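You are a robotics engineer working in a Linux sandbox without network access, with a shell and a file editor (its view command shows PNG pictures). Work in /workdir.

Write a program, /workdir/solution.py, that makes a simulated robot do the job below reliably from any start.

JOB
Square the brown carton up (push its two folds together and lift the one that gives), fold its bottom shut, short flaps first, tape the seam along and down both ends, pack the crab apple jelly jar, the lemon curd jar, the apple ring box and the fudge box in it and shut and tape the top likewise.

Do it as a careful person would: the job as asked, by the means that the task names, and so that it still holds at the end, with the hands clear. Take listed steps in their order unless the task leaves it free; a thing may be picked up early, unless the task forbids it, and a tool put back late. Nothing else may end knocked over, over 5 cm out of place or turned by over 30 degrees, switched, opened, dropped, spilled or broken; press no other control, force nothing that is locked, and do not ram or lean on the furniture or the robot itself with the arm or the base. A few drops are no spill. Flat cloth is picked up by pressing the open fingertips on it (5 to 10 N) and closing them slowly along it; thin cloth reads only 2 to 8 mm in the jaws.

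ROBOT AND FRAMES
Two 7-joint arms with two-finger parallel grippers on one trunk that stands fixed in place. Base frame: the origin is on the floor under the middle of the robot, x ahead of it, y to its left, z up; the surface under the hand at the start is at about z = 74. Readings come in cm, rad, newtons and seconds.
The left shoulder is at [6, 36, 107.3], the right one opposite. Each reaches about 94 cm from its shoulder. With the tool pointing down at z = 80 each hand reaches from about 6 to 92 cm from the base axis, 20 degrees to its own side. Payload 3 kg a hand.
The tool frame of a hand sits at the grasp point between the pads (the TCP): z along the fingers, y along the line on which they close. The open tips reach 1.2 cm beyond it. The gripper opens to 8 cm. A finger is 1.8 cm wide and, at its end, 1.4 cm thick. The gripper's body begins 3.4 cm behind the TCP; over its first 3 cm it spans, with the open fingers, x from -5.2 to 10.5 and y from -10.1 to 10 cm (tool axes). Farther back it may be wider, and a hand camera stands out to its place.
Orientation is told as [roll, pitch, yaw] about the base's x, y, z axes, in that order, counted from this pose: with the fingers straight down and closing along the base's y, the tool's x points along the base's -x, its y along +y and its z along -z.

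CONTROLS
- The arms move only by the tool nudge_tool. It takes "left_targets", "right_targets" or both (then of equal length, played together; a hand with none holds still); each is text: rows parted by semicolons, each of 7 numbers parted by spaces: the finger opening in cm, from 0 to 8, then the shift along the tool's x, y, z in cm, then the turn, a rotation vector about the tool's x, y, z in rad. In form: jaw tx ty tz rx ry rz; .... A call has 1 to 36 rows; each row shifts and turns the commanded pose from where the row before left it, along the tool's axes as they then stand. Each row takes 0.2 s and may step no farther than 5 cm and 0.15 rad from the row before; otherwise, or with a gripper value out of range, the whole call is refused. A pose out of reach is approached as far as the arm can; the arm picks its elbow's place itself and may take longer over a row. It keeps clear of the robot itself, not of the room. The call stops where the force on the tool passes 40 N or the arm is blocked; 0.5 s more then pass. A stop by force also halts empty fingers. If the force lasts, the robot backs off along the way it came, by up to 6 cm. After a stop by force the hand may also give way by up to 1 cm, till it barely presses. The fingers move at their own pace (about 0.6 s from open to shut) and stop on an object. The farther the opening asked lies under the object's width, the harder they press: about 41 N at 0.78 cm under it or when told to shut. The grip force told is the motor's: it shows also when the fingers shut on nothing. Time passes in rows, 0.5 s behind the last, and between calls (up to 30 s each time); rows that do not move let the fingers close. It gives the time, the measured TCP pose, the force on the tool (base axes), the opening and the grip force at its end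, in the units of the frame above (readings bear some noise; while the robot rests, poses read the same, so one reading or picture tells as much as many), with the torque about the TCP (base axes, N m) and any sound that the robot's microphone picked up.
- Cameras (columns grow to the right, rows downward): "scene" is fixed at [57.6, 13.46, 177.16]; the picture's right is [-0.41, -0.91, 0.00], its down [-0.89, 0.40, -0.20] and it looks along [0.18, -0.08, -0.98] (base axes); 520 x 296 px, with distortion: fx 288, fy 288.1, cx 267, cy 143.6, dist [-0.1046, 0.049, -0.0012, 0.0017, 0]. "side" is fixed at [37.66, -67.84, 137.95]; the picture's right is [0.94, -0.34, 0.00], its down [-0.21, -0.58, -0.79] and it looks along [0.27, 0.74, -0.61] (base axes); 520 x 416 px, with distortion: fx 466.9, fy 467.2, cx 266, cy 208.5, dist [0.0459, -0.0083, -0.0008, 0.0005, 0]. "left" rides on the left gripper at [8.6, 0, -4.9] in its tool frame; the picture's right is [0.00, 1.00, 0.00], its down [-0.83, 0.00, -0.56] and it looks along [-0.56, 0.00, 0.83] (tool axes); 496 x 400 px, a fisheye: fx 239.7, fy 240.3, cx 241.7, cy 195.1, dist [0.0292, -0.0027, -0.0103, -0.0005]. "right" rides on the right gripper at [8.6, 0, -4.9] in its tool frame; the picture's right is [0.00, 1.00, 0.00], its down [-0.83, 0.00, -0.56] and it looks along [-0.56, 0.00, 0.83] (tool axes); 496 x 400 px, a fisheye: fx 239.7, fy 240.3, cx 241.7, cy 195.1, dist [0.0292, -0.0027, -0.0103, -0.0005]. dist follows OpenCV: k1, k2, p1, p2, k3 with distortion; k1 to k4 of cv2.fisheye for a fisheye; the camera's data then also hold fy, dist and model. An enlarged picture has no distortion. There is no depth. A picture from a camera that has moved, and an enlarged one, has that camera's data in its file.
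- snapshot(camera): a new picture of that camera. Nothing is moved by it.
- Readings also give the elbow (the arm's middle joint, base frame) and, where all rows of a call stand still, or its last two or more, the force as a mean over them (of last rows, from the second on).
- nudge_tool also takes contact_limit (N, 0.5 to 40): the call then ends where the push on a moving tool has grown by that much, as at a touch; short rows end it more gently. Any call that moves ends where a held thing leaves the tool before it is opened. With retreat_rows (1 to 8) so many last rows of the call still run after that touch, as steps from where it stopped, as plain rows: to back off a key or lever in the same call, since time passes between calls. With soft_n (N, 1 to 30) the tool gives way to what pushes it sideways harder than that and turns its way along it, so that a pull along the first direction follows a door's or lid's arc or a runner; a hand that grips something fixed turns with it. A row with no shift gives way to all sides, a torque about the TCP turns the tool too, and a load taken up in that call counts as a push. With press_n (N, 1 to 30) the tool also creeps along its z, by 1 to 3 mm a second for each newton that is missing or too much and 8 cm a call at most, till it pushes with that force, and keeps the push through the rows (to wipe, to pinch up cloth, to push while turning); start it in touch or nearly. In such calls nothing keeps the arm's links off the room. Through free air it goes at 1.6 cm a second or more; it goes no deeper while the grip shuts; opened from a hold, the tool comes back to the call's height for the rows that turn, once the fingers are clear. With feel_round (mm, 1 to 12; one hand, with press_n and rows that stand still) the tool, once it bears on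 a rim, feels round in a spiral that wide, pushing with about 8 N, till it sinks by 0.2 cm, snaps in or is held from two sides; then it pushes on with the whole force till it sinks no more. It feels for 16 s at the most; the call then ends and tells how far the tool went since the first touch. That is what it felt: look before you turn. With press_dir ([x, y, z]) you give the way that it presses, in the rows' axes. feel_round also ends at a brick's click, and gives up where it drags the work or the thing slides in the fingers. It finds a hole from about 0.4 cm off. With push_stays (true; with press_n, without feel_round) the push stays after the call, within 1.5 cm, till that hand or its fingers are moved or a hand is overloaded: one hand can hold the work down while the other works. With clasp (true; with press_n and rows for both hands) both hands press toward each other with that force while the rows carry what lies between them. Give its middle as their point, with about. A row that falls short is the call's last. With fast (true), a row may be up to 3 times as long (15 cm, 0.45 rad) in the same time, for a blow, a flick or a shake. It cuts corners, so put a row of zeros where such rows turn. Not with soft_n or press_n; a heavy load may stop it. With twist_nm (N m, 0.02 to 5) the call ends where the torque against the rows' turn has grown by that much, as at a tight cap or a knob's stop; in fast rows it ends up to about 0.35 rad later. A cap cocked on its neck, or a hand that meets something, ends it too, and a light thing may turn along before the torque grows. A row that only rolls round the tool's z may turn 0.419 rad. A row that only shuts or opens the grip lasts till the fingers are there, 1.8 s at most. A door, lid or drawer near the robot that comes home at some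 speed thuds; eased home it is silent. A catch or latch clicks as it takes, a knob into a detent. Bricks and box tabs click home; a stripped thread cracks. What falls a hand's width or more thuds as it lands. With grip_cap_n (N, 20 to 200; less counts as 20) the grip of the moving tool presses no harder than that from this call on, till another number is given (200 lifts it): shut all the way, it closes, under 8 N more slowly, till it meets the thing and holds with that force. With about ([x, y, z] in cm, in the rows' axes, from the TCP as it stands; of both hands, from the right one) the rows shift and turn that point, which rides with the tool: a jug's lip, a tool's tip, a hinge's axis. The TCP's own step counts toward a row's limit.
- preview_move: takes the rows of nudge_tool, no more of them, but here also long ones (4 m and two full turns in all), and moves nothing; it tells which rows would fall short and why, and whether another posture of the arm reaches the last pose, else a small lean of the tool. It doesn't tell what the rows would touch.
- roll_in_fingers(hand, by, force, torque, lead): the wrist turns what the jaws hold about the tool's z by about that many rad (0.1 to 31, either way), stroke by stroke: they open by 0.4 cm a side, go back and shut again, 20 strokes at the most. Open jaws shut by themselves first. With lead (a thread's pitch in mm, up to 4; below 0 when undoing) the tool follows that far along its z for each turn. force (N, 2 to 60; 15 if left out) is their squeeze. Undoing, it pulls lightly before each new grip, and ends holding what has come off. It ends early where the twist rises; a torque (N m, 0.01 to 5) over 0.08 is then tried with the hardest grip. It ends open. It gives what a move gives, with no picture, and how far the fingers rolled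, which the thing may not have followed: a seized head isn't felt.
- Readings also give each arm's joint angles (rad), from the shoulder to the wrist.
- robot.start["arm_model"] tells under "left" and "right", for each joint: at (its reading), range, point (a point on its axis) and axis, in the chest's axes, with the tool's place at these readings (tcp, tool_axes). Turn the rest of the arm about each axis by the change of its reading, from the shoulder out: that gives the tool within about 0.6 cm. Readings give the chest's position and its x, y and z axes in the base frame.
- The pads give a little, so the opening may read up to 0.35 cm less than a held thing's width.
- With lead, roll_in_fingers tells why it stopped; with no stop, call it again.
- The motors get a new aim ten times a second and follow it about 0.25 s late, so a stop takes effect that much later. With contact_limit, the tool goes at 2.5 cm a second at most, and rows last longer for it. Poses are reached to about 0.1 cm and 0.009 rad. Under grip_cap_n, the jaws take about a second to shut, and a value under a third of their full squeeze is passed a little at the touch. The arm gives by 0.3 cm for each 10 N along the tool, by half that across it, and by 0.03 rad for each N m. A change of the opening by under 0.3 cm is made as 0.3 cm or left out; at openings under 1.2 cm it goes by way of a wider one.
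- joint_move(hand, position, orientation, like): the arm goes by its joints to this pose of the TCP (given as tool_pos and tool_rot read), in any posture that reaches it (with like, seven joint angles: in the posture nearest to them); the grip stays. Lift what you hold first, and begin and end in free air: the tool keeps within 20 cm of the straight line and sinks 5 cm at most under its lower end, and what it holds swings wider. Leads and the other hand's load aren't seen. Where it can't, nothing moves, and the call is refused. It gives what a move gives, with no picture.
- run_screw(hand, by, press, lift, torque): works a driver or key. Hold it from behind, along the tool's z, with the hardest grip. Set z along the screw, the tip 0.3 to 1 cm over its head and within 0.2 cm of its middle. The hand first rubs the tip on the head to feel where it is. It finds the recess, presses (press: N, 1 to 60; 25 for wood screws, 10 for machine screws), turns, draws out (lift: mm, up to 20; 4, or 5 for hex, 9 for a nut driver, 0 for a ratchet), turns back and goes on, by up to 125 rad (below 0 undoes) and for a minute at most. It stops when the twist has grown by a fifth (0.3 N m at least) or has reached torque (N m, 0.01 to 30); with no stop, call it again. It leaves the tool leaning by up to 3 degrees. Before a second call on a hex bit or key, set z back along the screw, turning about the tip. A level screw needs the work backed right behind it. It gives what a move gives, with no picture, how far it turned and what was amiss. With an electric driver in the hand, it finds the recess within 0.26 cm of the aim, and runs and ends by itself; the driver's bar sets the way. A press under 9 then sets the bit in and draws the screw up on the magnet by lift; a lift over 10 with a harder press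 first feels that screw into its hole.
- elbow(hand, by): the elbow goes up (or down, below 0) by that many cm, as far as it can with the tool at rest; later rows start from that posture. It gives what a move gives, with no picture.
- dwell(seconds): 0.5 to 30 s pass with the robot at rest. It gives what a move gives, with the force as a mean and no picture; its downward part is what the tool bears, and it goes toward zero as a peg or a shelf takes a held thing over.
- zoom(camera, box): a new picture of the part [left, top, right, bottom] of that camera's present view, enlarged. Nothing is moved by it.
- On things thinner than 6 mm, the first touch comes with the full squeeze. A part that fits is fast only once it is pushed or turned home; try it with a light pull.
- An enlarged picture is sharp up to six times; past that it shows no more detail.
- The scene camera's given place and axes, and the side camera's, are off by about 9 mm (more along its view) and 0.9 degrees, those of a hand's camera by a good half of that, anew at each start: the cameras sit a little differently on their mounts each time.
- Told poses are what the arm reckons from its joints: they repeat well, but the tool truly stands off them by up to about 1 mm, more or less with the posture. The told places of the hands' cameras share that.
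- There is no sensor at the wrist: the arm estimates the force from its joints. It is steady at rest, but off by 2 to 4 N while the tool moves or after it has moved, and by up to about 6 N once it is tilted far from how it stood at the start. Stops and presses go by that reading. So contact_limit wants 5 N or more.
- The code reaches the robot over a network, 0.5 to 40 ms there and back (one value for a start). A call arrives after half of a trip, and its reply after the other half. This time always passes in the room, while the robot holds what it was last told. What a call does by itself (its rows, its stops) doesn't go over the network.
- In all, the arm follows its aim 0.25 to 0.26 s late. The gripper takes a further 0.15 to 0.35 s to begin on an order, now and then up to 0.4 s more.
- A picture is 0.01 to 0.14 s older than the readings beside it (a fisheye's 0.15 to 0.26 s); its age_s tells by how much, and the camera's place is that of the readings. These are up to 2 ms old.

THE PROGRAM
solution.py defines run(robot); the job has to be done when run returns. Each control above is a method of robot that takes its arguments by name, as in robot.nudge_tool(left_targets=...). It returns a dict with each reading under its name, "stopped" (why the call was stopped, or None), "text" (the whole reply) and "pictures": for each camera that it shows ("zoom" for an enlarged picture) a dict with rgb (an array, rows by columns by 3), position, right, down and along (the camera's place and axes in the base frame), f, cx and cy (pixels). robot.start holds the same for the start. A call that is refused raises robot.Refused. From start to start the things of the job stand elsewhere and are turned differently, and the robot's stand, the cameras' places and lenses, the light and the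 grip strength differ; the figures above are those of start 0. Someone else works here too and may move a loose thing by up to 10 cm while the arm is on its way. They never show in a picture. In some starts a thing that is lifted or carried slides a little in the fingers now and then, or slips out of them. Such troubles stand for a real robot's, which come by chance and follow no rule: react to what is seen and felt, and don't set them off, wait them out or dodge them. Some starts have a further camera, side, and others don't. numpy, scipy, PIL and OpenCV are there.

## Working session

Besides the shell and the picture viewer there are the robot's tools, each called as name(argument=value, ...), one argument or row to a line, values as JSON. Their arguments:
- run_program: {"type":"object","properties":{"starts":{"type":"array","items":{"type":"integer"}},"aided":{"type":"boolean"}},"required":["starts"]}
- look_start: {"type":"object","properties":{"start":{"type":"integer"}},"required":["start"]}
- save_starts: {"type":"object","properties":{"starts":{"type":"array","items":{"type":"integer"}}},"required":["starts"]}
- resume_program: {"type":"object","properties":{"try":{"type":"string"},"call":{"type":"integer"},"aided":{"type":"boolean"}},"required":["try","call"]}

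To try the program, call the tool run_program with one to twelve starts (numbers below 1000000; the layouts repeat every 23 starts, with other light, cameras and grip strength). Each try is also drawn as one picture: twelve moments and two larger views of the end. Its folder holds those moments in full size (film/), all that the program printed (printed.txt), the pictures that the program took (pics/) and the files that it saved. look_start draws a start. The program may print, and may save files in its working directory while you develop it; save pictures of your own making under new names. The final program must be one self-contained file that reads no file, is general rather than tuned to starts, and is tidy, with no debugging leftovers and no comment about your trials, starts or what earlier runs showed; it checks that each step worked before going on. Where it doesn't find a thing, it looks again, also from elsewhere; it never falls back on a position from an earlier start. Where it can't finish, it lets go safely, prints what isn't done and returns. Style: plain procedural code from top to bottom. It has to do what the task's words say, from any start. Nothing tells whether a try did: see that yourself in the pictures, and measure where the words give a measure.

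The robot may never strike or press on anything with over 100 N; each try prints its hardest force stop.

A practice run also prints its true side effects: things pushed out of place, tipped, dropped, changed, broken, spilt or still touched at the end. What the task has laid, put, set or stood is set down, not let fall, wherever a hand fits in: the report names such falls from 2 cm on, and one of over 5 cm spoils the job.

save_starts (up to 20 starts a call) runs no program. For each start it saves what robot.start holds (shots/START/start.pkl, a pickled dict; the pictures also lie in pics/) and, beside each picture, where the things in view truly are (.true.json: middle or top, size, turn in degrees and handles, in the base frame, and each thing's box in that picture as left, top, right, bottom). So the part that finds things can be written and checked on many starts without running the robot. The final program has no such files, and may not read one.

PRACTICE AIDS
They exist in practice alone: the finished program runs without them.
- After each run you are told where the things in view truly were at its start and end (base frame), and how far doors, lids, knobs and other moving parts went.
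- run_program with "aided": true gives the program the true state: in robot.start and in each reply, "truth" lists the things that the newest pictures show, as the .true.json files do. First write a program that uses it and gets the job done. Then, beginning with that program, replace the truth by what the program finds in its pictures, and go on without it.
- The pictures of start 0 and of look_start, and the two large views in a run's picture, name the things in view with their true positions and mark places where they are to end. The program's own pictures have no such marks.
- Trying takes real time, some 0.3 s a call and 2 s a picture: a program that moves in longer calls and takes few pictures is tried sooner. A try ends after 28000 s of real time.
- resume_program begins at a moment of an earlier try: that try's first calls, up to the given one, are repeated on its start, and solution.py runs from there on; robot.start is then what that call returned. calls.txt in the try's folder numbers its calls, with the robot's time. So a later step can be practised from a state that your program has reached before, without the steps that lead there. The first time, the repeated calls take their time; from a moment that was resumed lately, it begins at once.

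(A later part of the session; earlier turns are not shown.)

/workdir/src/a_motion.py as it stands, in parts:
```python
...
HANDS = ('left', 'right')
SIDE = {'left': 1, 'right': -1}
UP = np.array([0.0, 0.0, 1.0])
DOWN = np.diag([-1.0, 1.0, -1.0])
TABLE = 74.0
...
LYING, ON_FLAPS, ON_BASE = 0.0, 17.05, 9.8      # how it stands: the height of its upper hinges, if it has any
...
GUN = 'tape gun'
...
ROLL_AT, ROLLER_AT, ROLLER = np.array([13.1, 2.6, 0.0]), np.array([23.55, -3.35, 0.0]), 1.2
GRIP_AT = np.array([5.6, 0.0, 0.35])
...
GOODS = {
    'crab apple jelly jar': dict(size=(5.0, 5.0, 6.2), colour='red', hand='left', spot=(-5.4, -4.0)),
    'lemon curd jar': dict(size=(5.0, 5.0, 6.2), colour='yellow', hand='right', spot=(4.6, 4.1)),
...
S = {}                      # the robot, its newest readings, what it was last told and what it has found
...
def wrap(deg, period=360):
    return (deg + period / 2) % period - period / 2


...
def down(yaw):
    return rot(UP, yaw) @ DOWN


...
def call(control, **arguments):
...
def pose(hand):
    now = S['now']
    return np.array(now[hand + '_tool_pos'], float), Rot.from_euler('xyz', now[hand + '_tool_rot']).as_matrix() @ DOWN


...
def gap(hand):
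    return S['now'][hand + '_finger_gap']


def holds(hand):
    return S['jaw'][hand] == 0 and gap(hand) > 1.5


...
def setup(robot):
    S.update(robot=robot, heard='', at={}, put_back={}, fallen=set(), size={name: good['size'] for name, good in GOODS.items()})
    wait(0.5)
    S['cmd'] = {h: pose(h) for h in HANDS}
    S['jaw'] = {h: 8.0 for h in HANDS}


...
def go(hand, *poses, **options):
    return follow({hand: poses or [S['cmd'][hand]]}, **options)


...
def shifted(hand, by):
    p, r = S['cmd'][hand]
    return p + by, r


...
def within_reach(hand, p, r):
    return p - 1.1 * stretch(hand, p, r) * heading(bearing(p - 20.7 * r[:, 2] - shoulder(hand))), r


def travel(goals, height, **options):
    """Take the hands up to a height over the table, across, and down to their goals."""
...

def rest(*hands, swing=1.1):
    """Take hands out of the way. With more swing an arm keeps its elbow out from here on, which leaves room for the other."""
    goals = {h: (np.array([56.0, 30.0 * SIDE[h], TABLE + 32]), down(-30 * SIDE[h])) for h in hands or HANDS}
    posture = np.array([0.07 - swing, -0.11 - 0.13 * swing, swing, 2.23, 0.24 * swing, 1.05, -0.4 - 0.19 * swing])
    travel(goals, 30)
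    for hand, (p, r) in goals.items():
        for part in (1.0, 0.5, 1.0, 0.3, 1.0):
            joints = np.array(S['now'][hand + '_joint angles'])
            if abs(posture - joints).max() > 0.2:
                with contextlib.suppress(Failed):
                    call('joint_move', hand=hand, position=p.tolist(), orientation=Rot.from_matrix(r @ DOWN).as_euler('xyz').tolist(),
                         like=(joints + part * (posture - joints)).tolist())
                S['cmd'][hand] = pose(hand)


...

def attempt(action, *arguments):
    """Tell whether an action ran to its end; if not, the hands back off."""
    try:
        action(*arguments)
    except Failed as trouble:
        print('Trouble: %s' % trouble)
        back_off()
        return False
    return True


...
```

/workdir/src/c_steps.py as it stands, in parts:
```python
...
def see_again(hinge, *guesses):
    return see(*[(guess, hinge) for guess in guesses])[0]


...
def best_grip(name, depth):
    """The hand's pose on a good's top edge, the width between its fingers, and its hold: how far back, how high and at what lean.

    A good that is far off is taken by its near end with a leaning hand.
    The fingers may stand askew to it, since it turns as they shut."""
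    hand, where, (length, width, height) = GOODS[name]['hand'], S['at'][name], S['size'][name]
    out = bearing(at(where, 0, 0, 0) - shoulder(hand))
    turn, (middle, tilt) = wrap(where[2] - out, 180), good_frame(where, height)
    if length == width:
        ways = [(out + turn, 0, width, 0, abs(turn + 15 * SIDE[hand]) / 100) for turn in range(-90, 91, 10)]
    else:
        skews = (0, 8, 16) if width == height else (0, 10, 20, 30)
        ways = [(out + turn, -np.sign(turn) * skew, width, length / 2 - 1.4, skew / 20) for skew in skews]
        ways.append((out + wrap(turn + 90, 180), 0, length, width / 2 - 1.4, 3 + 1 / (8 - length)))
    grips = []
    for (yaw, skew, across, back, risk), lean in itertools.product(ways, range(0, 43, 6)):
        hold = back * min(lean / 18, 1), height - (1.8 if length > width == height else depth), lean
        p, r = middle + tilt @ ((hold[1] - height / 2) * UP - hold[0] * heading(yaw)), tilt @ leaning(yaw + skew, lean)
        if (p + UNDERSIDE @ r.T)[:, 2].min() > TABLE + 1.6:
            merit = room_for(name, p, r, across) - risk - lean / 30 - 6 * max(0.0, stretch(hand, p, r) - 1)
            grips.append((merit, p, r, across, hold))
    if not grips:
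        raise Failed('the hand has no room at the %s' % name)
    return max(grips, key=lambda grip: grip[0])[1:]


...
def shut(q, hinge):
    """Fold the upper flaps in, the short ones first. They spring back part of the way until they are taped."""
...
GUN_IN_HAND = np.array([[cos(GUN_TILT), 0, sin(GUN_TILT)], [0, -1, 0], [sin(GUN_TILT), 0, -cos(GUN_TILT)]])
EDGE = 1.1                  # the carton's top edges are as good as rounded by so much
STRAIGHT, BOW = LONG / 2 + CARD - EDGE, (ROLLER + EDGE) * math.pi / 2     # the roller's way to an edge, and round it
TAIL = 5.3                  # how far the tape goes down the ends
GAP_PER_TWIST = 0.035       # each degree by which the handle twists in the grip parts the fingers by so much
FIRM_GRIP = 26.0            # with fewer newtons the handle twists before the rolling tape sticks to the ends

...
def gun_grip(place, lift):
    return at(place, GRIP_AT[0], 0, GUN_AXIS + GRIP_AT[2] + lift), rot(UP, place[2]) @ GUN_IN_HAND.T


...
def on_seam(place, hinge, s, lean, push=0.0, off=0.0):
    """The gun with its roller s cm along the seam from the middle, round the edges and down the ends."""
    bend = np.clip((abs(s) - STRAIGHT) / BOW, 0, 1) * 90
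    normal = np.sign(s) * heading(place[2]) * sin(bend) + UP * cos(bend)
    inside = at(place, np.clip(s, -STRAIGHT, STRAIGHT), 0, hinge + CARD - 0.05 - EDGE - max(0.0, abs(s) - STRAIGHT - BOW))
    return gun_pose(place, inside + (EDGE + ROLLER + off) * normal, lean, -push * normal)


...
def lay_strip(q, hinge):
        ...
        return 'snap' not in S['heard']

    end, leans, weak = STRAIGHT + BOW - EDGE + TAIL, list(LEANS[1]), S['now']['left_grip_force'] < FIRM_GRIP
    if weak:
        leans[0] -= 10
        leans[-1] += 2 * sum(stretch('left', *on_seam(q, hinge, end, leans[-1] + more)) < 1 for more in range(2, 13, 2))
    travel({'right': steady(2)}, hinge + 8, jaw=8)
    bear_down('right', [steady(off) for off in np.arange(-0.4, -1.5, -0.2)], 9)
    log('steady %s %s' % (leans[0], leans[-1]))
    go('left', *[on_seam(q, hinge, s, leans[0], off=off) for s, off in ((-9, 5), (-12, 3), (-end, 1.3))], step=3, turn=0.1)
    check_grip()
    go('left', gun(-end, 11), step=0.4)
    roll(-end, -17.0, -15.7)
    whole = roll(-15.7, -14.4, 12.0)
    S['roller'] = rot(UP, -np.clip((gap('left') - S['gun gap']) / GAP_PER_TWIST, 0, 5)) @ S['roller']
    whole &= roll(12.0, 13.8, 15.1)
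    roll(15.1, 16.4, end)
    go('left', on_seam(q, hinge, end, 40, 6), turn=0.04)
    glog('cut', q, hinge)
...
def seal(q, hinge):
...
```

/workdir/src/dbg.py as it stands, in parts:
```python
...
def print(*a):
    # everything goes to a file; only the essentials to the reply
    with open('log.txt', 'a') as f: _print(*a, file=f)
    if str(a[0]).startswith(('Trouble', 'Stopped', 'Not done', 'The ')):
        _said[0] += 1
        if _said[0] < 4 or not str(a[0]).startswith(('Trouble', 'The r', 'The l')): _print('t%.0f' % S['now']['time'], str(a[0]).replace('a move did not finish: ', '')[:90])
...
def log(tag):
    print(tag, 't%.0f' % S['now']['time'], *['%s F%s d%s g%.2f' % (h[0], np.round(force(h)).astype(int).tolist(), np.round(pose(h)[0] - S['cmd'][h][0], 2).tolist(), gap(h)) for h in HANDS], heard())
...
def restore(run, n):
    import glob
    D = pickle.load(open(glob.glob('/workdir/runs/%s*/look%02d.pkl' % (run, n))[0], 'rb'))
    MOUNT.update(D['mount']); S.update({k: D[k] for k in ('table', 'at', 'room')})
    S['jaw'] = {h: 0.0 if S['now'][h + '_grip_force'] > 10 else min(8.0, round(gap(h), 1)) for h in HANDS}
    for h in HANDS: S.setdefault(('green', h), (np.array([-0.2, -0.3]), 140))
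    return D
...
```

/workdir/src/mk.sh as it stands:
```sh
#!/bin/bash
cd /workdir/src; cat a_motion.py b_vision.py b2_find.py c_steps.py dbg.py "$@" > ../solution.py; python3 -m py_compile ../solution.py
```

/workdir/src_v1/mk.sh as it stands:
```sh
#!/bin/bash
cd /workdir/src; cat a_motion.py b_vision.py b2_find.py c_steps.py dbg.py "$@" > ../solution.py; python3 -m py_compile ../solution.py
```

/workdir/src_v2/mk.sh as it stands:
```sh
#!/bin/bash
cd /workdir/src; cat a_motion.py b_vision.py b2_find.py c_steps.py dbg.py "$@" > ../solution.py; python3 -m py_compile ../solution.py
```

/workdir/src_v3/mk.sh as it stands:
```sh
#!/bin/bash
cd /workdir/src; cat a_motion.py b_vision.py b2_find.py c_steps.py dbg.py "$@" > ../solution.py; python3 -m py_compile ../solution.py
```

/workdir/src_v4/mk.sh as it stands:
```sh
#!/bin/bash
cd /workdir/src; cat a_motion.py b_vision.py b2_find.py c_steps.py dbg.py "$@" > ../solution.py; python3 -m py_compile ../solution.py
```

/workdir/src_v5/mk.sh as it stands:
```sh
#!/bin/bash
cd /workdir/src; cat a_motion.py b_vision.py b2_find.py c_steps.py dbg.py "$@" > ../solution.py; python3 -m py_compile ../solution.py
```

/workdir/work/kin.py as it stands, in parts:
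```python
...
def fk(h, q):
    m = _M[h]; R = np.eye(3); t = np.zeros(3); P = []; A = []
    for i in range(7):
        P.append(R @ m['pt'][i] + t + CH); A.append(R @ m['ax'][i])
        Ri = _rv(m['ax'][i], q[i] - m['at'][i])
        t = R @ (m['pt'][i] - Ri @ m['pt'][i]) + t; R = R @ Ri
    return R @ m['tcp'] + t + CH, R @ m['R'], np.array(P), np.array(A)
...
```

```bash
cd /workdir; cat work/kin.py; cat > vis/sw.py <<'E'
"""self-motion of the left arm at the poses of the strip"""
exec(open("/workdir/vis/dry.py").read().split('class Fake')[0])
RNG=np.array([[-2.86,2.86],[-1.73,1.73],[-2.86,2.86],[0.1,3.04],[-2.86,2.86],[-0.576,3.12],[-3.65,2.077]])
def solve(p,r,q,j,val):
    q=np.array(q,float); q[j]=val; free=[k for k in range(7) if k!=j]
    for _ in range(60):
        P,R,pts,ax=fk('left',q)[:4]
        e=np.r_[p-P,20*Rot.from_matrix(r@R.T).as_rotvec()]
        if np.linalg.norm(e)<1e-3: break
        J=np.array([np.r_[np.cross(ax[k],P-pts[k]),20*ax[k]] for k in free]).T
        d=np.linalg.solve(J.T@J+0.3*np.eye(6),J.T@e); q[free]+=d*min(1,0.3/abs(d).max())
    return q,np.linalg.norm(e)
def trace(p,r,q0,n=140,h=0.08):
    out=[]
    for sgn in (1,-1):
        q=np.array(q0,float); last=None; part=[]
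        for _ in range(n):
            for it in range(30):
                P,R,pts,ax=fk('left',q)[:4]
                e=np.r_[p-P,20*Rot.from_matrix(r@R.T).as_rotvec()]
                J=np.array([np.r_[np.cross(ax[k],P-pts[k]),20*ax[k]] for k in range(7)]).T
                if np.linalg.norm(e)<1e-3: break
                d=np.linalg.pinv(J)@e; q+=d*min(1,0.2/abs(d).max())
            part.append(q.copy())
            nv=np.linalg.svd(J)[2][-1]
            nv=nv*(np.sign(nv@last) if last is not None else sgn); last=nv
            if np.minimum(q-RNG[:,0],RNG[:,1]-q).min()<-0.35: break
            q=q+h*nv
        out=part[::-1] if sgn>0 else out+part
    return np.array(out)
def mar(q): m=np.minimum(q-RNG[:,0],RNG[:,1]-q); return m.min(),m.argmin()+1
S['roller']=ROLLER_AT-GRIP_AT
END=STRAIGHT+BOW-EDGE+TAIL
if __name__=='__main__':
  for hinge,lean in ((ON_BASE,-26),(ON_BASE,-16),(ON_FLAPS,-26)):
    p,r=on_seam([68.1,-0.9,39.3],hinge,-END,lean,off=1.3)
    print('hinge',hinge,'lean',lean)
    for name,q0 in (('A',[2.0,1.04,-1.15,1.89,2.86,0.24,-2.37]),('B',[0.9,0.37,0.04,2.24,0.39,-0.57,-0.55])):
        T=trace(p,r,q0)
        for q in T[::max(1,len(T)//9)]: print('  ',name,np.round(q,2),'m %.2f j%d'%mar(q),'elbow',np.round(fk('left',q)[2][3],0))
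E
python3 vis/sw.py
```

```text
"""offline arm model"""
import pickle
from lib import *
_st = pickle.load(open('/workdir/shots/0/start.pkl', 'rb'))
AM = _st['arm_model']; CH = np.array([0, 0, 107.31])
Q3 = {'left': 0.0, 'right': 0.0}; Q3W = 0.03
def _rv(a, t):
    K = np.array([[0, -a[2], a[1]], [a[2], 0, -a[0]], [-a[1], a[0], 0]])
    return np.eye(3) + math.sin(t) * K + (1 - math.cos(t)) * K @ K
_M = {h: dict(at=np.array(m['at']), ax=[unit(a) for a in m['axis']], pt=np.array(m['point']), tcp=np.array(m['tcp']), R=np.array(m['tool_axes']).T, rng=np.array(m['range'])) for h, m in AM.items()}
def fk(h, q):
    m = _M[h]; R = np.eye(3); t = np.zeros(3); P = []; A = []
    for i in range(7):
        P.append(R @ m['pt'][i] + t + CH); A.append(R @ m['ax'][i])
        Ri = _rv(m['ax'][i], q[i] - m['at'][i])
        t = R @ (m['pt'][i] - Ri @ m['pt'][i]) + t; R = R @ Ri
    return R @ m['tcp'] + t + CH, R @ m['R'], np.array(P), np.array(A)
def margin(h, q):
    r = _M[h]['rng']; return np.minimum(q - r[:, 0], r[:, 1] - q)
def ik(h, p, R, q0=None, it=150, centre=0.05):
    m = _M[h]; q = (m['at'] if q0 is None else np.array(q0, float)).copy(); r = m['rng']
    for k in range(it):
        pp, RR, P, A = fk(h, q)
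        e = np.r_[(p - pp) / 30, Rot.from_matrix(R @ RR.T).as_rotvec()]
        J = np.vstack([np.cross(A, pp - P).T / 30, A.T])
        Ji = J.T @ np.linalg.inv(J @ J.T + 1e-3 * np.eye(6))
        g = np.exp(-(q - r[:, 0]) / 0.3) - np.exp(-(r[:, 1] - q) / 0.3)
        g[2] -= Q3W * (q[2] - Q3[h])
        dq = Ji @ e + (np.eye(7) - Ji @ J) @ g * (centre * 10 if k < it - 15 else 0)
        n = np.abs(dq).max()
        q = np.clip(q + dq * min(1, 0.25 / (n + 1e-9)), r[:, 0], r[:, 1])
        if n < 1e-4: break
    pp, RR, P, A = fk(h, q)
    return q, np.linalg.norm(p - pp) + 30 * Rot.from_matrix(R @ RR.T).magnitude()
def track(h, poses, q0=None, verbose=True):
    q = q0; out = []
    for i, (p, R) in enumerate(poses):
        q, e = ik(h, np.array(p, float), R, q, it=150 if i == 0 else 40)
        P = fk(h, q)[2]
        if verbose: print(np.round(p, 1), 'q', np.round(q, 2), 'err %.1f' % e, 'm %.2f' % margin(h, q).min(), 'elbow', np.round(P[3]), 'wrist', np.round(P[4]))
        out.append((q, e))
    return out
hinge 9.8 lean -26
   A [ 2.31  2.08 -1.53  2.09  2.53  0.77 -1.06] m -0.35 j2 elbow [-6. 10. 92.]
   A [ 2.29  1.86 -1.47  2.06  2.52  0.66 -1.25] m -0.13 j2 elbow [-8.  8. 97.]
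   A [ 2.25  1.65 -1.41  2.03  2.52  0.55 -1.44] m 0.08 j2 elbow [ -7.   6. 103.]
   A [ 2.21  1.46 -1.35  2.    2.56  0.44 -1.66] m 0.27 j2 elbow [ -6.   6. 109.]
   A [ 2.15  1.29 -1.28  1.96  2.63  0.36 -1.89] m 0.23 j5 elbow [ -4.   6. 114.]
   A [ 2.09  1.14 -1.22  1.93  2.73  0.29 -2.13] m 0.13 j5 elbow [ -2.   6. 118.]
   A [ 2.03  1.02 -1.16  1.91  2.85  0.25 -2.38] m 0.01 j5 elbow [  0.   7. 121.]
   A [ 1.98  0.94 -1.11  1.9   2.95  0.23 -2.56] m -0.09 j5 elbow [  2.   8. 123.]
   A [ 1.91  0.84 -1.04  1.89  3.09  0.21 -2.81] m -0.23 j5 elbow [  4.   9. 125.]
   A [ 1.83  0.74 -0.97  1.89  3.23  0.21 -3.06] m -0.37 j5 elbow [  6.  10. 127.]
   B [ 1.96  1.73 -1.64  2.08 -0.62 -0.93  1.65] m -0.36 j6 elbow [  2.   4. 103.]
   B [ 1.97  1.46 -1.47  2.13 -0.55 -0.81  1.32] m -0.24 j6 elbow [  1.   4. 110.]
   B [ 1.94  1.23 -1.31  2.17 -0.42 -0.72  0.98] m -0.15 j6 elbow [  2.   5. 116.]
   B [ 1.87  1.04 -1.15  2.2  -0.23 -0.67  0.63] m -0.10 j6 elbow [  5.   6. 120.]
   B [ 1.77  0.89 -0.96  2.21 -0.03 -0.65  0.29] m -0.08 j6 elbow [  7.   8. 124.]
   B [ 1.62  0.76 -0.73  2.21  0.17 -0.66 -0.04] m -0.09 j6 elbow [ 10.   9. 126.]
   B [ 1.42  0.68 -0.47  2.19  0.33 -0.69 -0.33] m -0.12 j6 elbow [ 14.  11. 127.]
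   B [ 1.17  0.63 -0.17  2.16  0.46 -0.74 -0.58] m -0.17 j6 elbow [ 17.  13. 128.]
   B [ 0.96  0.63  0.09  2.14  0.53 -0.79 -0.77] m -0.22 j6 elbow [ 20.  15. 128.]
   B [ 0.69  0.68  0.4   2.1   0.59 -0.86 -0.99] m -0.29 j6 elbow [ 24.  17. 127.]
hinge 9.8 lean -16
   A [ 2.24  2.09 -1.58  2.15  2.62  0.95 -1.  ] m -0.36 j2 elbow [-5.  9. 92.]
   A [ 2.23  1.8  -1.51  2.11  2.56  0.82 -1.23] m -0.07 j2 elbow [ -6.   7. 100.]
   A [ 2.19  1.52 -1.43  2.08  2.53  0.68 -1.46] m 0.21 j2 elbow [ -6.   6. 108.]
   A [ 2.13  1.27 -1.34  2.04  2.54  0.54 -1.71] m 0.32 j5 elbow [ -4.   6. 115.]
   A [ 2.05  1.04 -1.23  2.    2.6   0.42 -1.98] m 0.26 j5 elbow [ -0.   7. 121.]
   A [ 1.95  0.85 -1.11  1.96  2.7   0.33 -2.26] m 0.16 j5 elbow [  3.   9. 125.]
   A [ 1.85  0.74 -1.01  1.94  2.8   0.28 -2.49] m 0.06 j5 elbow [  6.  11. 128.]
   A [ 1.7   0.62 -0.86  1.92  2.95  0.24 -2.77] m -0.09 j5 elbow [  9.  13. 130.]
   A [ 1.53  0.53 -0.7   1.91  3.09  0.23 -3.04] m -0.23 j5 elbow [ 12.  15. 131.]
   A [ 1.33  0.46 -0.5   1.91  3.23  0.23 -3.29] m -0.37 j5 elbow [ 15.  17. 132.]
   B [ 1.85  1.38 -1.46  2.09 -0.6  -0.93  1.39] m -0.36 j6 elbow [  5.   4. 112.]
   B [ 1.81  1.12 -1.29  2.14 -0.53 -0.82  1.06] m -0.24 j6 elbow [  7.   6. 119.]
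   B [ 1.72  0.91 -1.09  2.18 -0.4  -0.73  0.73] m -0.16 j6 elbow [  9.   8. 124.]
   B [ 1.59  0.75 -0.87  2.21 -0.23 -0.69  0.4 ] m -0.11 j6 elbow [ 12.  11. 127.]
   B [ 1.4   0.64 -0.62  2.22 -0.05 -0.67  0.1 ] m -0.09 j6 elbow [ 15.  13. 129.]
   B [ 1.18  0.57 -0.33  2.22  0.1  -0.67 -0.16] m -0.10 j6 elbow [ 17.  15. 130.]
   B [ 0.94  0.55 -0.03  2.21  0.24 -0.69 -0.41] m -0.12 j6 elbow [ 20.  17. 130.]
   B [ 0.73  0.57  0.23  2.19  0.35 -0.72 -0.6 ] m -0.14 j6 elbow [ 22.  19. 130.]
   B [ 0.48  0.63  0.53  2.17  0.46 -0.77 -0.84] m -0.19 j6 elbow [ 26.  21. 129.]
   B [ 0.26  0.75  0.82  2.13  0.55 -0.84 -1.1 ] m -0.26 j6 elbow [ 29.  24. 127.]
   B [ 0.09  0.94  1.08  2.09  0.6  -0.94 -1.39] m -0.37 j6 elbow [ 33.  26. 123.]
hinge 17.05 lean -26
   A [ 2.26  2.11 -1.69  2.15  2.44  0.93 -1.  ] m -0.38 j2 elbow [-5.  9. 92.]
   A [ 2.28  1.88 -1.62  2.12  2.39  0.8  -1.15] m -0.15 j2 elbow [-7.  8. 98.]
   A [ 2.27  1.66 -1.55  2.09  2.36  0.66 -1.31] m 0.07 j2 elbow [ -8.   7. 104.]
   A [ 2.25  1.45 -1.48  2.05  2.35  0.52 -1.49] m 0.28 j2 elbow [ -7.   6. 110.]
   A [ 2.22  1.25 -1.4   2.02  2.37  0.39 -1.68] m 0.48 j2 elbow [ -6.   7. 116.]
   A [ 2.17  1.08 -1.32  1.98  2.44  0.28 -1.9 ] m 0.42 j5 elbow [ -4.   8. 120.]
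   A [ 2.11  0.94 -1.25  1.94  2.55  0.2  -2.13] m 0.31 j5 elbow [ -1.   9. 124.]
   A [ 2.05  0.83 -1.19  1.9   2.69  0.15 -2.38] m 0.17 j5 elbow [  1.  10. 126.]
   A [ 2.    0.77 -1.14  1.88  2.8   0.12 -2.56] m 0.06 j5 elbow [  3.  11. 128.]
   A [ 1.94  0.69 -1.09  1.86  2.97  0.1  -2.81] m -0.11 j5 elbow [  4.  12. 129.]
   A [ 1.88  0.62 -1.04  1.86  3.14  0.09 -3.06] m -0.28 j5 elbow [  6.  13. 131.]
   B [ 1.96  1.55 -1.72  2.06 -0.8  -0.93  1.63] m -0.36 j6 elbow [  2.   4. 109.]
   B [ 1.99  1.24 -1.53  2.13 -0.73 -0.74  1.27] m -0.17 j6 elbow [  1.   5. 117.]
   B [ 1.97  0.98 -1.36  2.2  -0.55 -0.62  0.87] m -0.04 j6 elbow [  3.   8. 123.]
   B [ 1.91  0.79 -1.18  2.24 -0.28 -0.56  0.46] m 0.02 j6 elbow [  5.  10. 127.]
   B [ 1.8   0.65 -0.97  2.25  0.01 -0.54  0.07] m 0.04 j6 elbow [  8.  12. 130.]
   B [ 1.62  0.54 -0.7   2.24  0.27 -0.56 -0.28] m 0.02 j6 elbow [ 10.  14. 131.]
   B [ 1.36  0.48 -0.37  2.21  0.48 -0.6  -0.58] m -0.02 j6 elbow [ 13.  16. 132.]
   B [ 1.1   0.46 -0.06  2.18  0.61 -0.65 -0.8 ] m -0.07 j6 elbow [ 16.  17. 132.]
   B [ 0.78  0.48  0.31  2.14  0.71 -0.72 -1.03] m -0.14 j6 elbow [ 20.  19. 132.]
   B [ 0.48  0.58  0.69  2.1   0.78 -0.82 -1.26] m -0.24 j6 elbow [ 24.  21. 130.]
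```

```bash
cd /workdir; grep -h "bear_down<lay_strip" runs/092_start2*/joints.txt | sed 's/ r \[.*//' | awk '{print $4,$5,$6,$7,$8,$9,$10,$11,$12,$13}' | sort -u -k10,10 | head -14; cat > vis/sw2.py <<'E'
exec(open("/workdir/vis/sw.py").read().replace("if __name__=='__main__':","if 0:"))
for q0 in ([-0.38, 0.61, 0.81, 1.52, 0.88, 0.65, -0.94],[-0.18, 0.51, 0.54, 1.39, 0.96, 0.83, -0.84]):
    p,r=fk('left',np.array(q0))[:2]
    T=trace(p,r,q0,n=50)
    for q in T[::7]:
        dev=[fk('left',np.array(q0)+t*(q-q0))[:2] for t in np.linspace(0,1,9)]
        d=max((P+R@GUN_IN_HAND@S['roller']-p-r@GUN_IN_HAND@S['roller'] for P,R in dev),key=np.linalg.norm)
        print(np.round(q,2),'m %.2f j%d'%mar(q),'elbow',np.round(fk('left',q)[2][3],0),'roller dev',np.round(d,1))
    print()
E
python3 vis/sw2.py
```

```text
[-0.26, 0.55, 0.63, 1.52, 1.03, 0.66, -0.99] p[80.3, 9.7, 114.0]
[-0.37, 0.61, 0.8, 1.52, 0.88, 0.66, -0.94] p[79.7, 8.9, 114.1]
[-0.27, 0.53, 0.66, 1.56, 1.04, 0.68, -1.01] p[78.9, 8.8, 114.2]
[-0.38, 0.6, 0.81, 1.54, 0.91, 0.63, -0.96] p[79.5, 9.2, 114.3]
[-0.38, 0.61, 0.81, 1.52, 0.88, 0.65, -0.94] p[79.8, 9.0, 114.4]
[-0.1, 0.44, 0.42, 1.44, 1.06, 0.84, -0.89] p[79.2, 9.2, 121.5]
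[-0.18, 0.51, 0.54, 1.39, 0.96, 0.83, -0.84] p[79.8, 8.6, 121.6]
[-0.08, 0.46, 0.38, 1.4, 1.06, 0.87, -0.88] p[79.7, 9.4, 121.7]
[-0.29, 0.5, 0.68, 1.44, 0.92, 0.76, -0.83] p[79.5, 9.4, 121.8]
[-0.39  2.08  2.4   1.48 -1.73  1.21  0.17] m -0.35 j2 elbow [36. 43. 97.] roller dev [-20.3 -16.3  -1.6]
[-0.57  1.87  2.08  1.48 -1.44  0.99  0.17] m -0.14 j2 elbow [ 36.  47. 102.] roller dev [-13.9 -10.5  -5.2]
[-0.67  1.62  1.81  1.5  -1.11  0.76  0.11] m 0.11 j2 elbow [ 36.  49. 108.] roller dev [-8.6 -5.6 -6.5]
[-0.71  1.37  1.6   1.54 -0.72  0.59 -0.05] m 0.36 j2 elbow [ 35.  50. 114.] roller dev [-4.9 -2.3 -6.1]
[-0.71  1.15  1.45  1.57 -0.3   0.49 -0.28] m 0.58 j2 elbow [ 34.  49. 119.] roller dev [-2.7 -0.6 -4.7]
[-0.67  0.96  1.3   1.58  0.13  0.48 -0.53] m 0.77 j2 elbow [ 32.  46. 124.] roller dev [-1.3 -0.1 -2.8]
[-0.57  0.77  1.11  1.55  0.54  0.53 -0.77] m 0.96 j2 elbow [ 31.  43. 127.] roller dev [-0.3 -0.  -0.9]
[-0.38  0.61  0.81  1.52  0.88  0.65 -0.94] m 1.12 j2 elbow [ 29.  39. 130.] roller dev [ 0.  0. -0.]
[-0.15  0.52  0.49  1.5   1.1   0.76 -1.02] m 1.21 j2 elbow [ 28.  36. 131.] roller dev [-0.2 -0.  -0.6]
[ 0.15  0.48  0.08  1.49  1.29  0.88 -1.07] m 1.25 j2 elbow [ 28.  32. 131.] roller dev [-0.8  0.1 -2.6]
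[ 0.46  0.5  -0.33  1.48  1.47  1.   -1.09] m 1.23 j2 elbow [ 27.  29. 131.] roller dev [-1.7  0.3 -5.4]
[ 0.75  0.59 -0.74  1.48  1.65  1.15 -1.09] m 1.14 j2 elbow [ 26.  25. 130.] roller dev [-3.   1.1 -9.5]
[ 0.96  0.77 -1.12  1.49  1.88  1.34 -1.06] m 0.96 j2 elbow [ 26.  20. 128.] roller dev [ -5.    2.7 -14.9]
[ 1.07  1.03 -1.43  1.51  2.17  1.55 -0.98] m 0.69 j5 elbow [ 26.  16. 123.] roller dev [ -7.5   5.5 -21.3]
[ 1.08  1.33 -1.69  1.54  2.49  1.74 -0.84] m 0.37 j5 elbow [ 28.  13. 116.] roller dev [ -9.3   9.6 -27.2]

[-0.38  1.89  2.38  1.36 -1.59  1.22  0.19] m -0.16 j2 elbow [ 38.  42. 103.] roller dev [-20.7 -14.7  -9.3]
[-0.53  1.69  2.07  1.37 -1.27  1.    0.17] m 0.04 j2 elbow [ 37.  46. 108.] roller dev [-14.2  -9.5 -11.1]
[-0.63  1.45  1.8   1.39 -0.91  0.81  0.07] m 0.28 j2 elbow [ 36.  48. 113.] roller dev [ -8.9  -5.2 -10.9]
[-0.67  1.21  1.59  1.43 -0.51  0.67 -0.1 ] m 0.52 j2 elbow [ 34.  48. 119.] roller dev [-5.1 -2.3 -9.1]
[-0.66  0.99  1.41  1.45 -0.09  0.61 -0.33] m 0.74 j2 elbow [ 33.  46. 123.] roller dev [-2.6 -0.8 -6.4]
[-0.58  0.79  1.2   1.44  0.32  0.63 -0.55] m 0.94 j2 elbow [ 31.  43. 127.] roller dev [-1.1 -0.3 -3.3]
[-0.43  0.62  0.91  1.42  0.69  0.72 -0.73] m 1.11 j2 elbow [ 29.  39. 130.] roller dev [-0.2 -0.  -0.8]
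[-0.18  0.51  0.54  1.39  0.96  0.83 -0.84] m 1.22 j2 elbow [ 28.  36. 131.] roller dev [-0.  0.  0.]
[ 0.07  0.47  0.19  1.38  1.14  0.92 -0.89] m 1.26 j2 elbow [ 27.  33. 132.] roller dev [-0.1  0.  -0.5]
[ 0.37  0.47 -0.22  1.36  1.32  1.03 -0.93] m 1.26 j2 elbow [ 27.  30. 132.] roller dev [-0.4  0.1 -2.1]
[ 0.66  0.54 -0.64  1.36  1.52  1.16 -0.95] m 1.19 j2 elbow [ 26.  26. 131.] roller dev [-0.8  0.6 -4.7]
[ 0.89  0.68 -1.04  1.36  1.75  1.33 -0.94] m 1.05 j2 elbow [ 26.  22. 129.] roller dev [-1.4  1.8 -8.9]
[ 1.01  0.91 -1.39  1.38  2.03  1.52 -0.88] m 0.82 j2 elbow [ 27.  18. 125.] roller dev [ -2.1   4.3 -14.3]
[ 1.03  1.18 -1.67  1.41  2.36  1.72 -0.77] m 0.50 j5 elbow [ 28.  15. 120.] roller dev [ -2.4   8.1 -19.7]
[ 0.97  1.46 -1.92  1.44  2.71  1.86 -0.61] m 0.15 j5 elbow [ 30.  15. 114.] roller dev [ -1.4  13.8 -23.9]
```

```bash
cd /workdir; cp -r src src_v6; python3 - <<'E'
p='src/a_motion.py'; s=open(p).read()
old=s[s.index("def rest(*hands, swing=1.1):"):s.index("def attempt(action")]
new='''def take_posture(hand, goal, posture, parts=(1.0, 0.5, 1.0, 0.3, 1.0)):
    """Go to a pose by the joints, as near to a posture as the arm can; each move covers a part of the way that is left."""
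    for part in parts:
        joints = np.array(S['now'][hand + '_joint angles'])
        if abs(posture - joints).max() > 0.2:
            with contextlib.suppress(Failed):
                call('joint_move', hand=hand, position=goal[0].tolist(), like=(joints + part * (posture - joints)).tolist(),
                     orientation=Rot.from_matrix(goal[1] @ DOWN).as_euler('xyz').tolist())
            S['cmd'][hand] = pose(hand)


def rest_posture(swing):
    return np.array([0.07 - swing, -0.11 - 0.13 * swing, swing, 2.23, 0.24 * swing, 1.05, -0.4 - 0.19 * swing])


def rest(*hands, swing=1.1):
    """Take hands out of the way. With more swing an arm keeps its elbow out from here on, which leaves room for the other."""
    goals = {h: (np.array([56.0, 30.0 * SIDE[h], TABLE + 32]), down(-30 * SIDE[h])) for h in hands or HANDS}
    travel(goals, 30)
    for hand, goal in goals.items():
        take_posture(hand, goal, rest_posture(swing))


def back_off():
    """Lift both hands off whatever they bear on, and free a wrist that is wound up. A hand that carries something keeps it."""
    for hand in HANDS:
        try:
            p, r = S['cmd'][hand] = pose(hand)
            if not holds(hand):
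                go(hand, jaw=min(8.0, gap(hand) + 2))
                p = p - 2.5 * r[:, 2]
            go(hand, (p, r), within_reach(hand, p + UP * np.clip(TABLE + 30 - p[2], 3, 14), r), step=1.5)
        except Failed as trouble:
            print('The %s hand is not clear: %s' % (hand, trouble))
            if 'at its end' in str(trouble):
                take_posture(hand, within_reach(hand, *shifted(hand, 15 * UP)), rest_posture(0.1), [1.0])


'''
s=s.replace(old,new)
s=s.replace("spot=(-5.4, -4.0)","spot=(-5.0, -4.0)")
open(p,'w').write(s)
p='src/c_steps.py'; s=open(p).read()
old=s[s.index("        skews = (0, 8, 16)"):s.index("        p, r = middle + tilt @")]
new='''        lying_jar = width == height
        ways = [(out + turn, -np.sign(turn) * skew, width, length / 2 - 1.4, skew / 20 + 1.5 * lying_jar)
                for skew in ((0, 8, 16) if lying_jar else (0, 10, 20, 30))]
        ways.append((out + wrap(turn + 90, 180), 0, length, width / 2 - 1.4, 0 if lying_jar else 3 + 1 / (8 - length)))
    grips = []
    for (yaw, skew, across, back, risk), lean in itertools.product(ways, range(0, 43, 6)):
        hold = back * min(lean / 18, 1), height - (1.8 if across == width == height else depth), lean
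'''
s=s.replace(old,new)
s=s.replace("""    A good that is far off is taken by its near end with a leaning hand.
    The fingers may stand askew to it, since it turns as they shut.\"\"\"""","""    A good that is far off is taken by its near end with a leaning hand. The fingers may stand askew to it, since it turns
    as they shut. A lying jar is best taken by its lid and its base.\"\"\"""")
s=s.replace("""    log('steady %s %s' % (leans[0], leans[-1]))
""","""    log('steady %s %s' % (leans[0], leans[-1]))
    take_posture('left', S['cmd']['left'], ELBOW_IN, (1 / 3, 1 / 2, 1))
""")
s=s.replace("""FIRM_GRIP = 26.0 ""","""ELBOW_IN = np.array([0.75, 0.57, -0.74, 1.45, 1.63, 1.15, -1.03])      # from this posture the wrist gets to the near end and back
FIRM_GRIP = 26.0 """)
open(p,'w').write(s)
E
grep -n -E " (110[3-5]|118[89]|119[01])\b|t=?(1104|1190)" runs/092_start212/calls.txt | cut -c1-120 | head; sed -n '500,503p' runs/092_start212/calls.txt | cut -c1-150; cat src/t20.py
```

```text
527:527 1103.6 s dwell
528:528 1103.6 s snapshot
529:529 1103.7 s snapshot
573:573 1188.7 s nudge_tool
574:574 1189.9 s nudge_tool
575:575 1191.0 s nudge_tool
576:576 1191.7 s nudge_tool
500 1005.4 s snapshot
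501 1005.5 s snapshot
502 1010.1 s nudge_tool
503 1011.5 s joint_move


def run(robot):
    global GUN_STATE
    setup(robot); D = restore('088_start204', 99)
    q, hinge = D['found'], ON_BASE
    S['carton'] = q
    GUN_STATE = True
    S['roller'], S['gun gap'] = ROLLER_AT - GRIP_AT, gap('left')
    log('resumed'); glog('state', q, hinge)
    for c in ('right', 'scene', 'side'):
        try: r = robot.snapshot(camera=c)
        except Exception: continue
        print({k: v.get('now') for k, v in _note_truth(r).items() if 'top flap' in k})
    touch_down(q, hinge, 3, 20); glog('touched', q, hinge)
    go('left', *[on_seam(q, hinge, s, np.interp(s, [3, 5], [20, 35]), 12) for s in np.arange(3.5, 7.6, 0.5)], turn=0.05)
    glog('tack', q, hinge)
    go('left', shifted('left', 13 * UP), step=1.5)
    go('right', shifted('right', 2 * UP), shifted('right', 8 * UP), step=2)
    glog('let go', q, hinge)
    r = robot.snapshot(camera='right'); print({k: v.get('now') for k, v in _note_truth(r).items() if 'top flap' in k})
    attempt(lay_strip, q, hinge)
    r = robot.snapshot(camera='right'); print({k: v.get('now') for k, v in _note_truth(r).items() if 'top flap' in k})
```

```bash
cd /workdir; cat > src/t22.py <<'E'


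def run(robot):
    setup(robot); q = restore('092_start212', 66)['found']; gun = restore('092_start212', 67)['found']
    S['carton'] = q; S['gun home'] = S['at'][GUN] = gun; S['put_back']['left'] = gun_grip(gun, 0); S['fallen'].add(GUN)
    try:
        back_off()
        print('escaped', S['now']['left_joint angles'])
        attempt(return_gun, ON_BASE)
        rest('left')
        q = see_again(ON_BASE, q)
        seal(q, ON_BASE)
        print('The end')
    except Failed as trouble:
        print('Stopped', trouble)
E
src/mk.sh t22.py
```

```text
(no output)
```

resume_program(
  try="092_start212",
  call=574,
  aided=true,
)

```text
start 212: the program ran to its end; ended at 1281 s after 84 calls; force stops 0; side effects: parcel gun is still touched; picture: runs/093_start212/film.png
truly, at the start (base frame, cm): crab apple jelly jar middle [57.1, 5.3, 77.1], turned -129.0 degrees; brown carton inside top [68.8, -3.7, 81.8], turned -102.0 degrees; lemon curd jar middle [59.3, -34.1, 77.1], turned -142.0 degrees; apple ring box middle [69.9, 14.6, 77.0], turned -57.0 degrees; fudge box middle [67.7, -44.7, 76.0], turned 44.0 degrees; brown carton left bottom flap middle [65.5, 0.1, 74.8], turned to 0.0 degrees (shut 90.0, open 0.0); brown carton right bottom flap middle [61.0, -20.4, 74.4], turned to -0.0 degrees (shut 90.0, open 0.0); brown carton back bottom flap middle [61.2, -17.4, 75.1], turned to 0.0 degrees (shut 90.0, open 0.0); brown carton front bottom flap middle [64.4, -2.8, 74.2], turned to 0.0 degrees (shut 90.0, open 0.0); brown carton right wall middle [69.0, -22.2, 74.4], turned to 2.0 degrees (shut 90.0, open 0.0); brown carton left wall middle [73.5, -1.7, 74.8], turned to 2.0 degrees (shut 90.0, open 0.0); brown carton back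 wall middle [69.7, -19.3, 75.1], turned to 178.0 degrees (shut 90.0, open 0.0); red tape gun middle [79.5, 31.4, 76.9], turned 15.0 degrees; brown carton right top flap middle [77.1, -24.0, 74.4], turned to -0.0 degrees (shut 90.0, open 0.0); brown carton left top flap middle [81.6, -3.5, 74.8], turned to 0.0 degrees (shut 90.0, open 0.0); brown carton back top flap middle [78.1, -21.1, 75.1], turned to 0.0 degrees (shut 90.0, open 0.0)
truly, at the end (base frame, cm): brown carton middle [72.2, -7.3, 79.0], turned -143.0 degrees; crab apple jelly jar middle [61.2, 42.8, 76.5], turned -7.0 degrees; brown carton inside top [67.6, -1.2, 74.8], turned -143.0 degrees; lemon curd jar middle [68.7, 4.3, 77.8], turned -25.0 degrees; apple ring box middle [69.7, 40.5, 77.0], turned 0.0 degrees; fudge box middle [61.8, -2.7, 76.7], turned 127.0 degrees; red tape gun middle [66.6, 8.2, 109.1], turned 71.0 degrees; brown carton back top flap middle [64.8, 1.5, 83.8], turned to 90.2 degrees (shut 90.0, open 0.0); brown carton left top flap middle [72.9, 2.6, 83.4], turned to 89.9 degrees (shut 90.0, open 0.0); brown carton front top flap middle [69.9, -4.3, 83.8], turned to 90.2 degrees (shut 90.0, open 0.0); brown carton right top flap middle [61.8, -5.4, 83.4], turned to 89.9 degrees (shut 90.0, open 0.0); brown carton back wall middle [62.5, 4.5, 79.0], turned to 92.5 degrees (shut 90.0, open 0.0); brown carton left wall middle [75.9, 5.1, 79.0], turned to 87.5 degrees (shut 90.0, open 0.0); brown carton right wall middle [58.8, -7.8, 79.0], turned to 87.5 degrees (shut 90.0, open 0.0); brown carton left bottom flap middle [72.9, 2.6, 74.5], turned to 89.7 degrees (shut 90.0, open 0.0); brown carton back bottom flap middle [64.8, 1.5, 74.2], turned to 90.0 degrees (shut 90.0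, open 0.0)
truly, parts that move: brown carton left bottom flap turns from 90 (shut) to 0 (open) degrees: 0 at the start, 0 to 114.2 on the way, 89.7 at the end; brown carton right bottom flap turns from 90 (shut) to 0 (open) degrees: -0 at the start, -0 to 116.1 on the way, 89.7 at the end; brown carton back bottom flap turns from 90 (shut) to 0 (open) degrees: 0 at the start, -1.5 to 90.3 on the way, 90 at the end; brown carton front bottom flap turns from 90 (shut) to 0 (open) degrees: 0 at the start, -4.1 to 90.3 on the way, 90 at the end; brown carton right wall turns from 90 (shut) to 0 (open) degrees: 2 at the start, 2 to 135 on the way, 87.5 at the end; brown carton left wall turns from 90 (shut) to 0 (open) degrees: 2 at the start, 2 to 135 on the way, 87.5 at the end; brown carton back wall turns from 90 (shut) to 0 (open) degrees: 178 at the start, 45 to 178 on the way, 92.5 at the end; brown carton right top flap turns from 90 (shut) to 0 (open) degrees: -0 at the start, -124.4 to 103.3 on the way, 89.9 at the end
t1201 The left hand is not clear: left hand out of reach, approached as far as the arm can: row 
t1206 Trouble: left hand out of reach, approached as far as the arm can: row 2 (row 2: joint 6, 
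t1207 The left hand is not clear: left hand out of reach, approached as far as the arm can: row 
t1281 Stopped
```

```bash
cd /workdir; head -8 runs/093_start212/log.txt | cut -c1-330; head -8 runs/093_start212/joints.txt | sed 's/ r \[.*//' | cut -c1-170; tail -n +574 runs/093_start212/calls.txt | head -14; grep -c joint_move <(tail -n +575 runs/093_start212/calls.txt)
```

```text
The left hand is not clear: a move did not finish: left hand out of reach, approached as far as the arm can: row 4 (row 4: joint 6, 7 at its end (1 is at the shoulder); short by 1.1 cm and 0.017 rad)
escaped [-0.26, 0.981, 0.759, 1.312, -2.29, -0.581, 2.053]
Trouble: a move did not finish: left hand out of reach, approached as far as the arm can: row 2 (row 2: joint 6, 7 at its end (1 is at the shoulder); short by 1.8 cm and 0.017 rad)
The left hand is not clear: a move did not finish: left hand out of reach, approached as far as the arm can: row 3 (row 3: joint 6, 7 at its end (1 is at the shoulder); short by 1.6 cm and 0.017 rad)
Trouble: a move did not finish: left hand out of reach, approached as far as the arm can: row 2 (row 2: joint 6, 7 at its end (1 is at the shoulder); short by 2.0 cm and 0.017 rad)
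The left hand is not clear: a move did not finish: left hand out of reach, approached as far as the arm can: row 3 (row 3: joint 6, 7 at its end (1 is at the shoulder); short by 1.6 cm and 0.017 rad)
Trouble: a move did not finish: left hand out of reach, approached as far as the arm can: row 2 (row 2: joint 6, 7 at its end (1 is at the shoulder); short by 1.5 cm and 0.14 rad)
The left hand is not clear: a move did not finish: left hand out of reach, approached as far as the arm can: row 3 (row 3: joint 6, 7 at its end (1 is at the shoulder); short by 1.6 cm and 0.017 rad)
t1200 wait<setup l [-0.26, 1.03, 0.76, 1.29, -2.3, -0.59, 2.06] p[69.4, 0.8, 101.0] F[-1, 0, 4] g2.30/22
t1201 back_off l [-0.26, 0.98, 0.76, 1.31, -2.29, -0.58, 2.05] p[69.3, 0.7, 102.7] F[-1, 0, -3] g2.18/22
t1202 back_off l [-0.26, 0.98, 0.76, 1.31, -2.29, -0.58, 2.05] p[69.3, 0.7, 102.7] F[-1, 0, -3] g2.18/21
t1205 back_off l [-0.26, 0.98, 0.76, 1.31, -2.29, -0.58, 2.05] p[69.3, 0.7, 102.7] F[-1, 0, -3] g2.18/22
t1206 lay_gun_back<return_gun l [-0.26, 0.94, 0.76, 1.33, -2.27, -0.58, 2.07] p[69.1, 0.6, 104.4] F[-1, 0, -2] g2.18/22
t1207 back_off<return_gun l [-0.28, 0.91, 0.77, 1.35, -2.25, -0.57, 2.06] p[68.9, 0.7, 105.8] F[-2, -1, -2] g2.18/22
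t1208 back_off<return_gun l [-0.28, 0.91, 0.77, 1.35, -2.25, -0.57, 2.06] p[68.9, 0.7, 105.8] F[-2, -1, -2] g2.18/22
t1209 back_off<return_gun l [-0.28, 0.91, 0.77, 1.35, -2.25, -0.57, 2.06] p[69.0, 0.7, 105.8] F[-2, 0, -2] g2.18/22
574 1198.6 s nudge_tool
575 1199.6 s dwell
576 1200.9 s nudge_tool
577 1201.6 s nudge_tool
578 1204.6 s nudge_tool
579 1205.5 s nudge_tool
580 1206.7 s nudge_tool
581 1207.5 s nudge_tool
582 1208.8 s nudge_tool
583 1212.7 s nudge_tool
584 1214.8 s joint_move
585 1215.7 s nudge_tool
586 1216.8 s nudge_tool
587 1217.6 s nudge_tool
1
```

```bash
cd /workdir; cat > src/t22.py <<'E'


def run(robot):
    setup(robot); q = restore('092_start212', 66)['found']; gun = restore('092_start212', 67)['found']
    S['carton'] = q; S['gun home'] = S['at'][GUN] = gun; S['put_back']['left'] = gun_grip(gun, 0); S['fallen'].add(GUN)
    back_off()
    p, r = pose('left')
    R = (np.array([56.0, 30.0, TABLE + 32]), down(-30))
    for tag, goal, like in (('up like', (p + 15 * UP, r), rest_posture(0.1)), ('up', (p + 15 * UP, r), None), ('up25 like', (p + [-8, 8, 25], r), rest_posture(0.1)),
                            ('rest high', (R[0] + 14 * UP, R[1]), rest_posture(0.1)), ('rest like', R, rest_posture(0.1)), ('rest', R, None)):
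        try:
            reply = call('joint_move', hand='left', position=goal[0].tolist(), orientation=Rot.from_matrix(goal[1] @ DOWN).as_euler('xyz').tolist(), **({} if like is None else dict(like=like.tolist())))
            print(tag, reply['stopped'], reply['left_joint angles'], reply['text'][:300])
            if reply['left_joint angles'][4] > -1.5: break
        except Failed as trouble:
            print(tag, trouble)
E
src/mk.sh t22.py
```

```text
(no output)
```

resume_program(
  try="092_start212",
  call=574,
  aided=true,
)

```text
start 212: the program ran to its end; ended at 1205 s after 11 calls; force stops 0; side effects: parcel gun is still touched; picture: runs/094_start212/film.png
truly, at the start (base frame, cm): crab apple jelly jar middle [57.1, 5.3, 77.1], turned -129.0 degrees; brown carton inside top [68.8, -3.7, 81.8], turned -102.0 degrees; lemon curd jar middle [59.3, -34.1, 77.1], turned -142.0 degrees; apple ring box middle [69.9, 14.6, 77.0], turned -57.0 degrees; fudge box middle [67.7, -44.7, 76.0], turned 44.0 degrees; brown carton left bottom flap middle [65.5, 0.1, 74.8], turned to 0.0 degrees (shut 90.0, open 0.0); brown carton right bottom flap middle [61.0, -20.4, 74.4], turned to -0.0 degrees (shut 90.0, open 0.0); brown carton back bottom flap middle [61.2, -17.4, 75.1], turned to 0.0 degrees (shut 90.0, open 0.0); brown carton front bottom flap middle [64.4, -2.8, 74.2], turned to 0.0 degrees (shut 90.0, open 0.0); brown carton right wall middle [69.0, -22.2, 74.4], turned to 2.0 degrees (shut 90.0, open 0.0); brown carton left wall middle [73.5, -1.7, 74.8], turned to 2.0 degrees (shut 90.0, open 0.0); brown carton back wall middle [69.7, -19.3, 75.1], turned to 178.0 degrees (shut 90.0, open 0.0); red tape gun middle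 [79.5, 31.4, 76.9], turned 15.0 degrees; brown carton right top flap middle [77.1, -24.0, 74.4], turned to -0.0 degrees (shut 90.0, open 0.0); brown carton left top flap middle [81.6, -3.5, 74.8], turned to 0.0 degrees (shut 90.0, open 0.0); brown carton back top flap middle [78.1, -21.1, 75.1], turned to 0.0 degrees (shut 90.0, open 0.0)
truly, at the end (base frame, cm): brown carton middle [72.2, -7.3, 79.0], turned -143.0 degrees; crab apple jelly jar middle [61.2, 42.8, 76.5], turned -7.0 degrees; apple ring box middle [69.7, 40.5, 77.0], turned 0.0 degrees; red tape gun middle [66.4, -2.2, 100.2], turned -139.0 degrees; brown carton front top flap middle [69.9, -4.3, 83.8], turned to 90.2 degrees (shut 90.0, open 0.0); brown carton back top flap middle [64.7, 1.5, 83.8], turned to 90.2 degrees (shut 90.0, open 0.0); brown carton left top flap middle [72.9, 2.7, 83.4], turned to 89.9 degrees (shut 90.0, open 0.0); brown carton right top flap middle [61.8, -5.4, 83.4], turned to 89.9 degrees (shut 90.0, open 0.0); brown carton left wall middle [75.8, 5.1, 79.0], turned to 87.5 degrees (shut 90.0, open 0.0); brown carton right wall middle [58.8, -7.8, 79.0], turned to 87.5 degrees (shut 90.0, open 0.0); carton leaflet middle [108.2, -12.3, 87.3], turned -95.0 degrees
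truly, parts that move: brown carton left bottom flap turns from 90 (shut) to 0 (open) degrees: 0 at the start, 0 to 0 on the way, 0 at the end; brown carton right bottom flap turns from 90 (shut) to 0 (open) degrees: -0 at the start, -0 to -0 on the way, -0 at the end; brown carton back bottom flap turns from 90 (shut) to 0 (open) degrees: 0 at the start, 0 to 0 on the way, 0 at the end; brown carton front bottom flap turns from 90 (shut) to 0 (open) degrees: 0 at the start, 0 to 90 on the way, 90 at the end; brown carton right wall turns from 90 (shut) to 0 (open) degrees: 2 at the start, 2 to 87.5 on the way, 87.5 at the end; brown carton left wall turns from 90 (shut) to 0 (open) degrees: 2 at the start, 2 to 87.5 on the way, 87.5 at the end; brown carton back wall turns from 90 (shut) to 0 (open) degrees: 178 at the start, 178 to 178 on the way, 178 at the end; brown carton right top flap turns from 90 (shut) to 0 (open) degrees: -0 at the start, -0 to 89.9 on the way, 89.9 at the end
t1201 The left hand is not clear: left hand out of reach, approached as far as the arm can: row
```

```bash
cd /workdir; cut -c1-420 runs/094_start212/log.txt
```

```text
The left hand is not clear: a move did not finish: left hand out of reach, approached as far as the arm can: row 4 (row 4: joint 6, 7 at its end (1 is at the shoulder); short by 1.1 cm and 0.017 rad)
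up like the robot refused: it found no way there; nothing moved
up the robot refused: it found no way there; nothing moved
up25 like the robot refused: it found no way there; nothing moved
rest high the robot refused: it found no way there; nothing moved
rest like the robot refused: it found no way there; nothing moved
rest the robot refused: it found no way there; nothing moved
```

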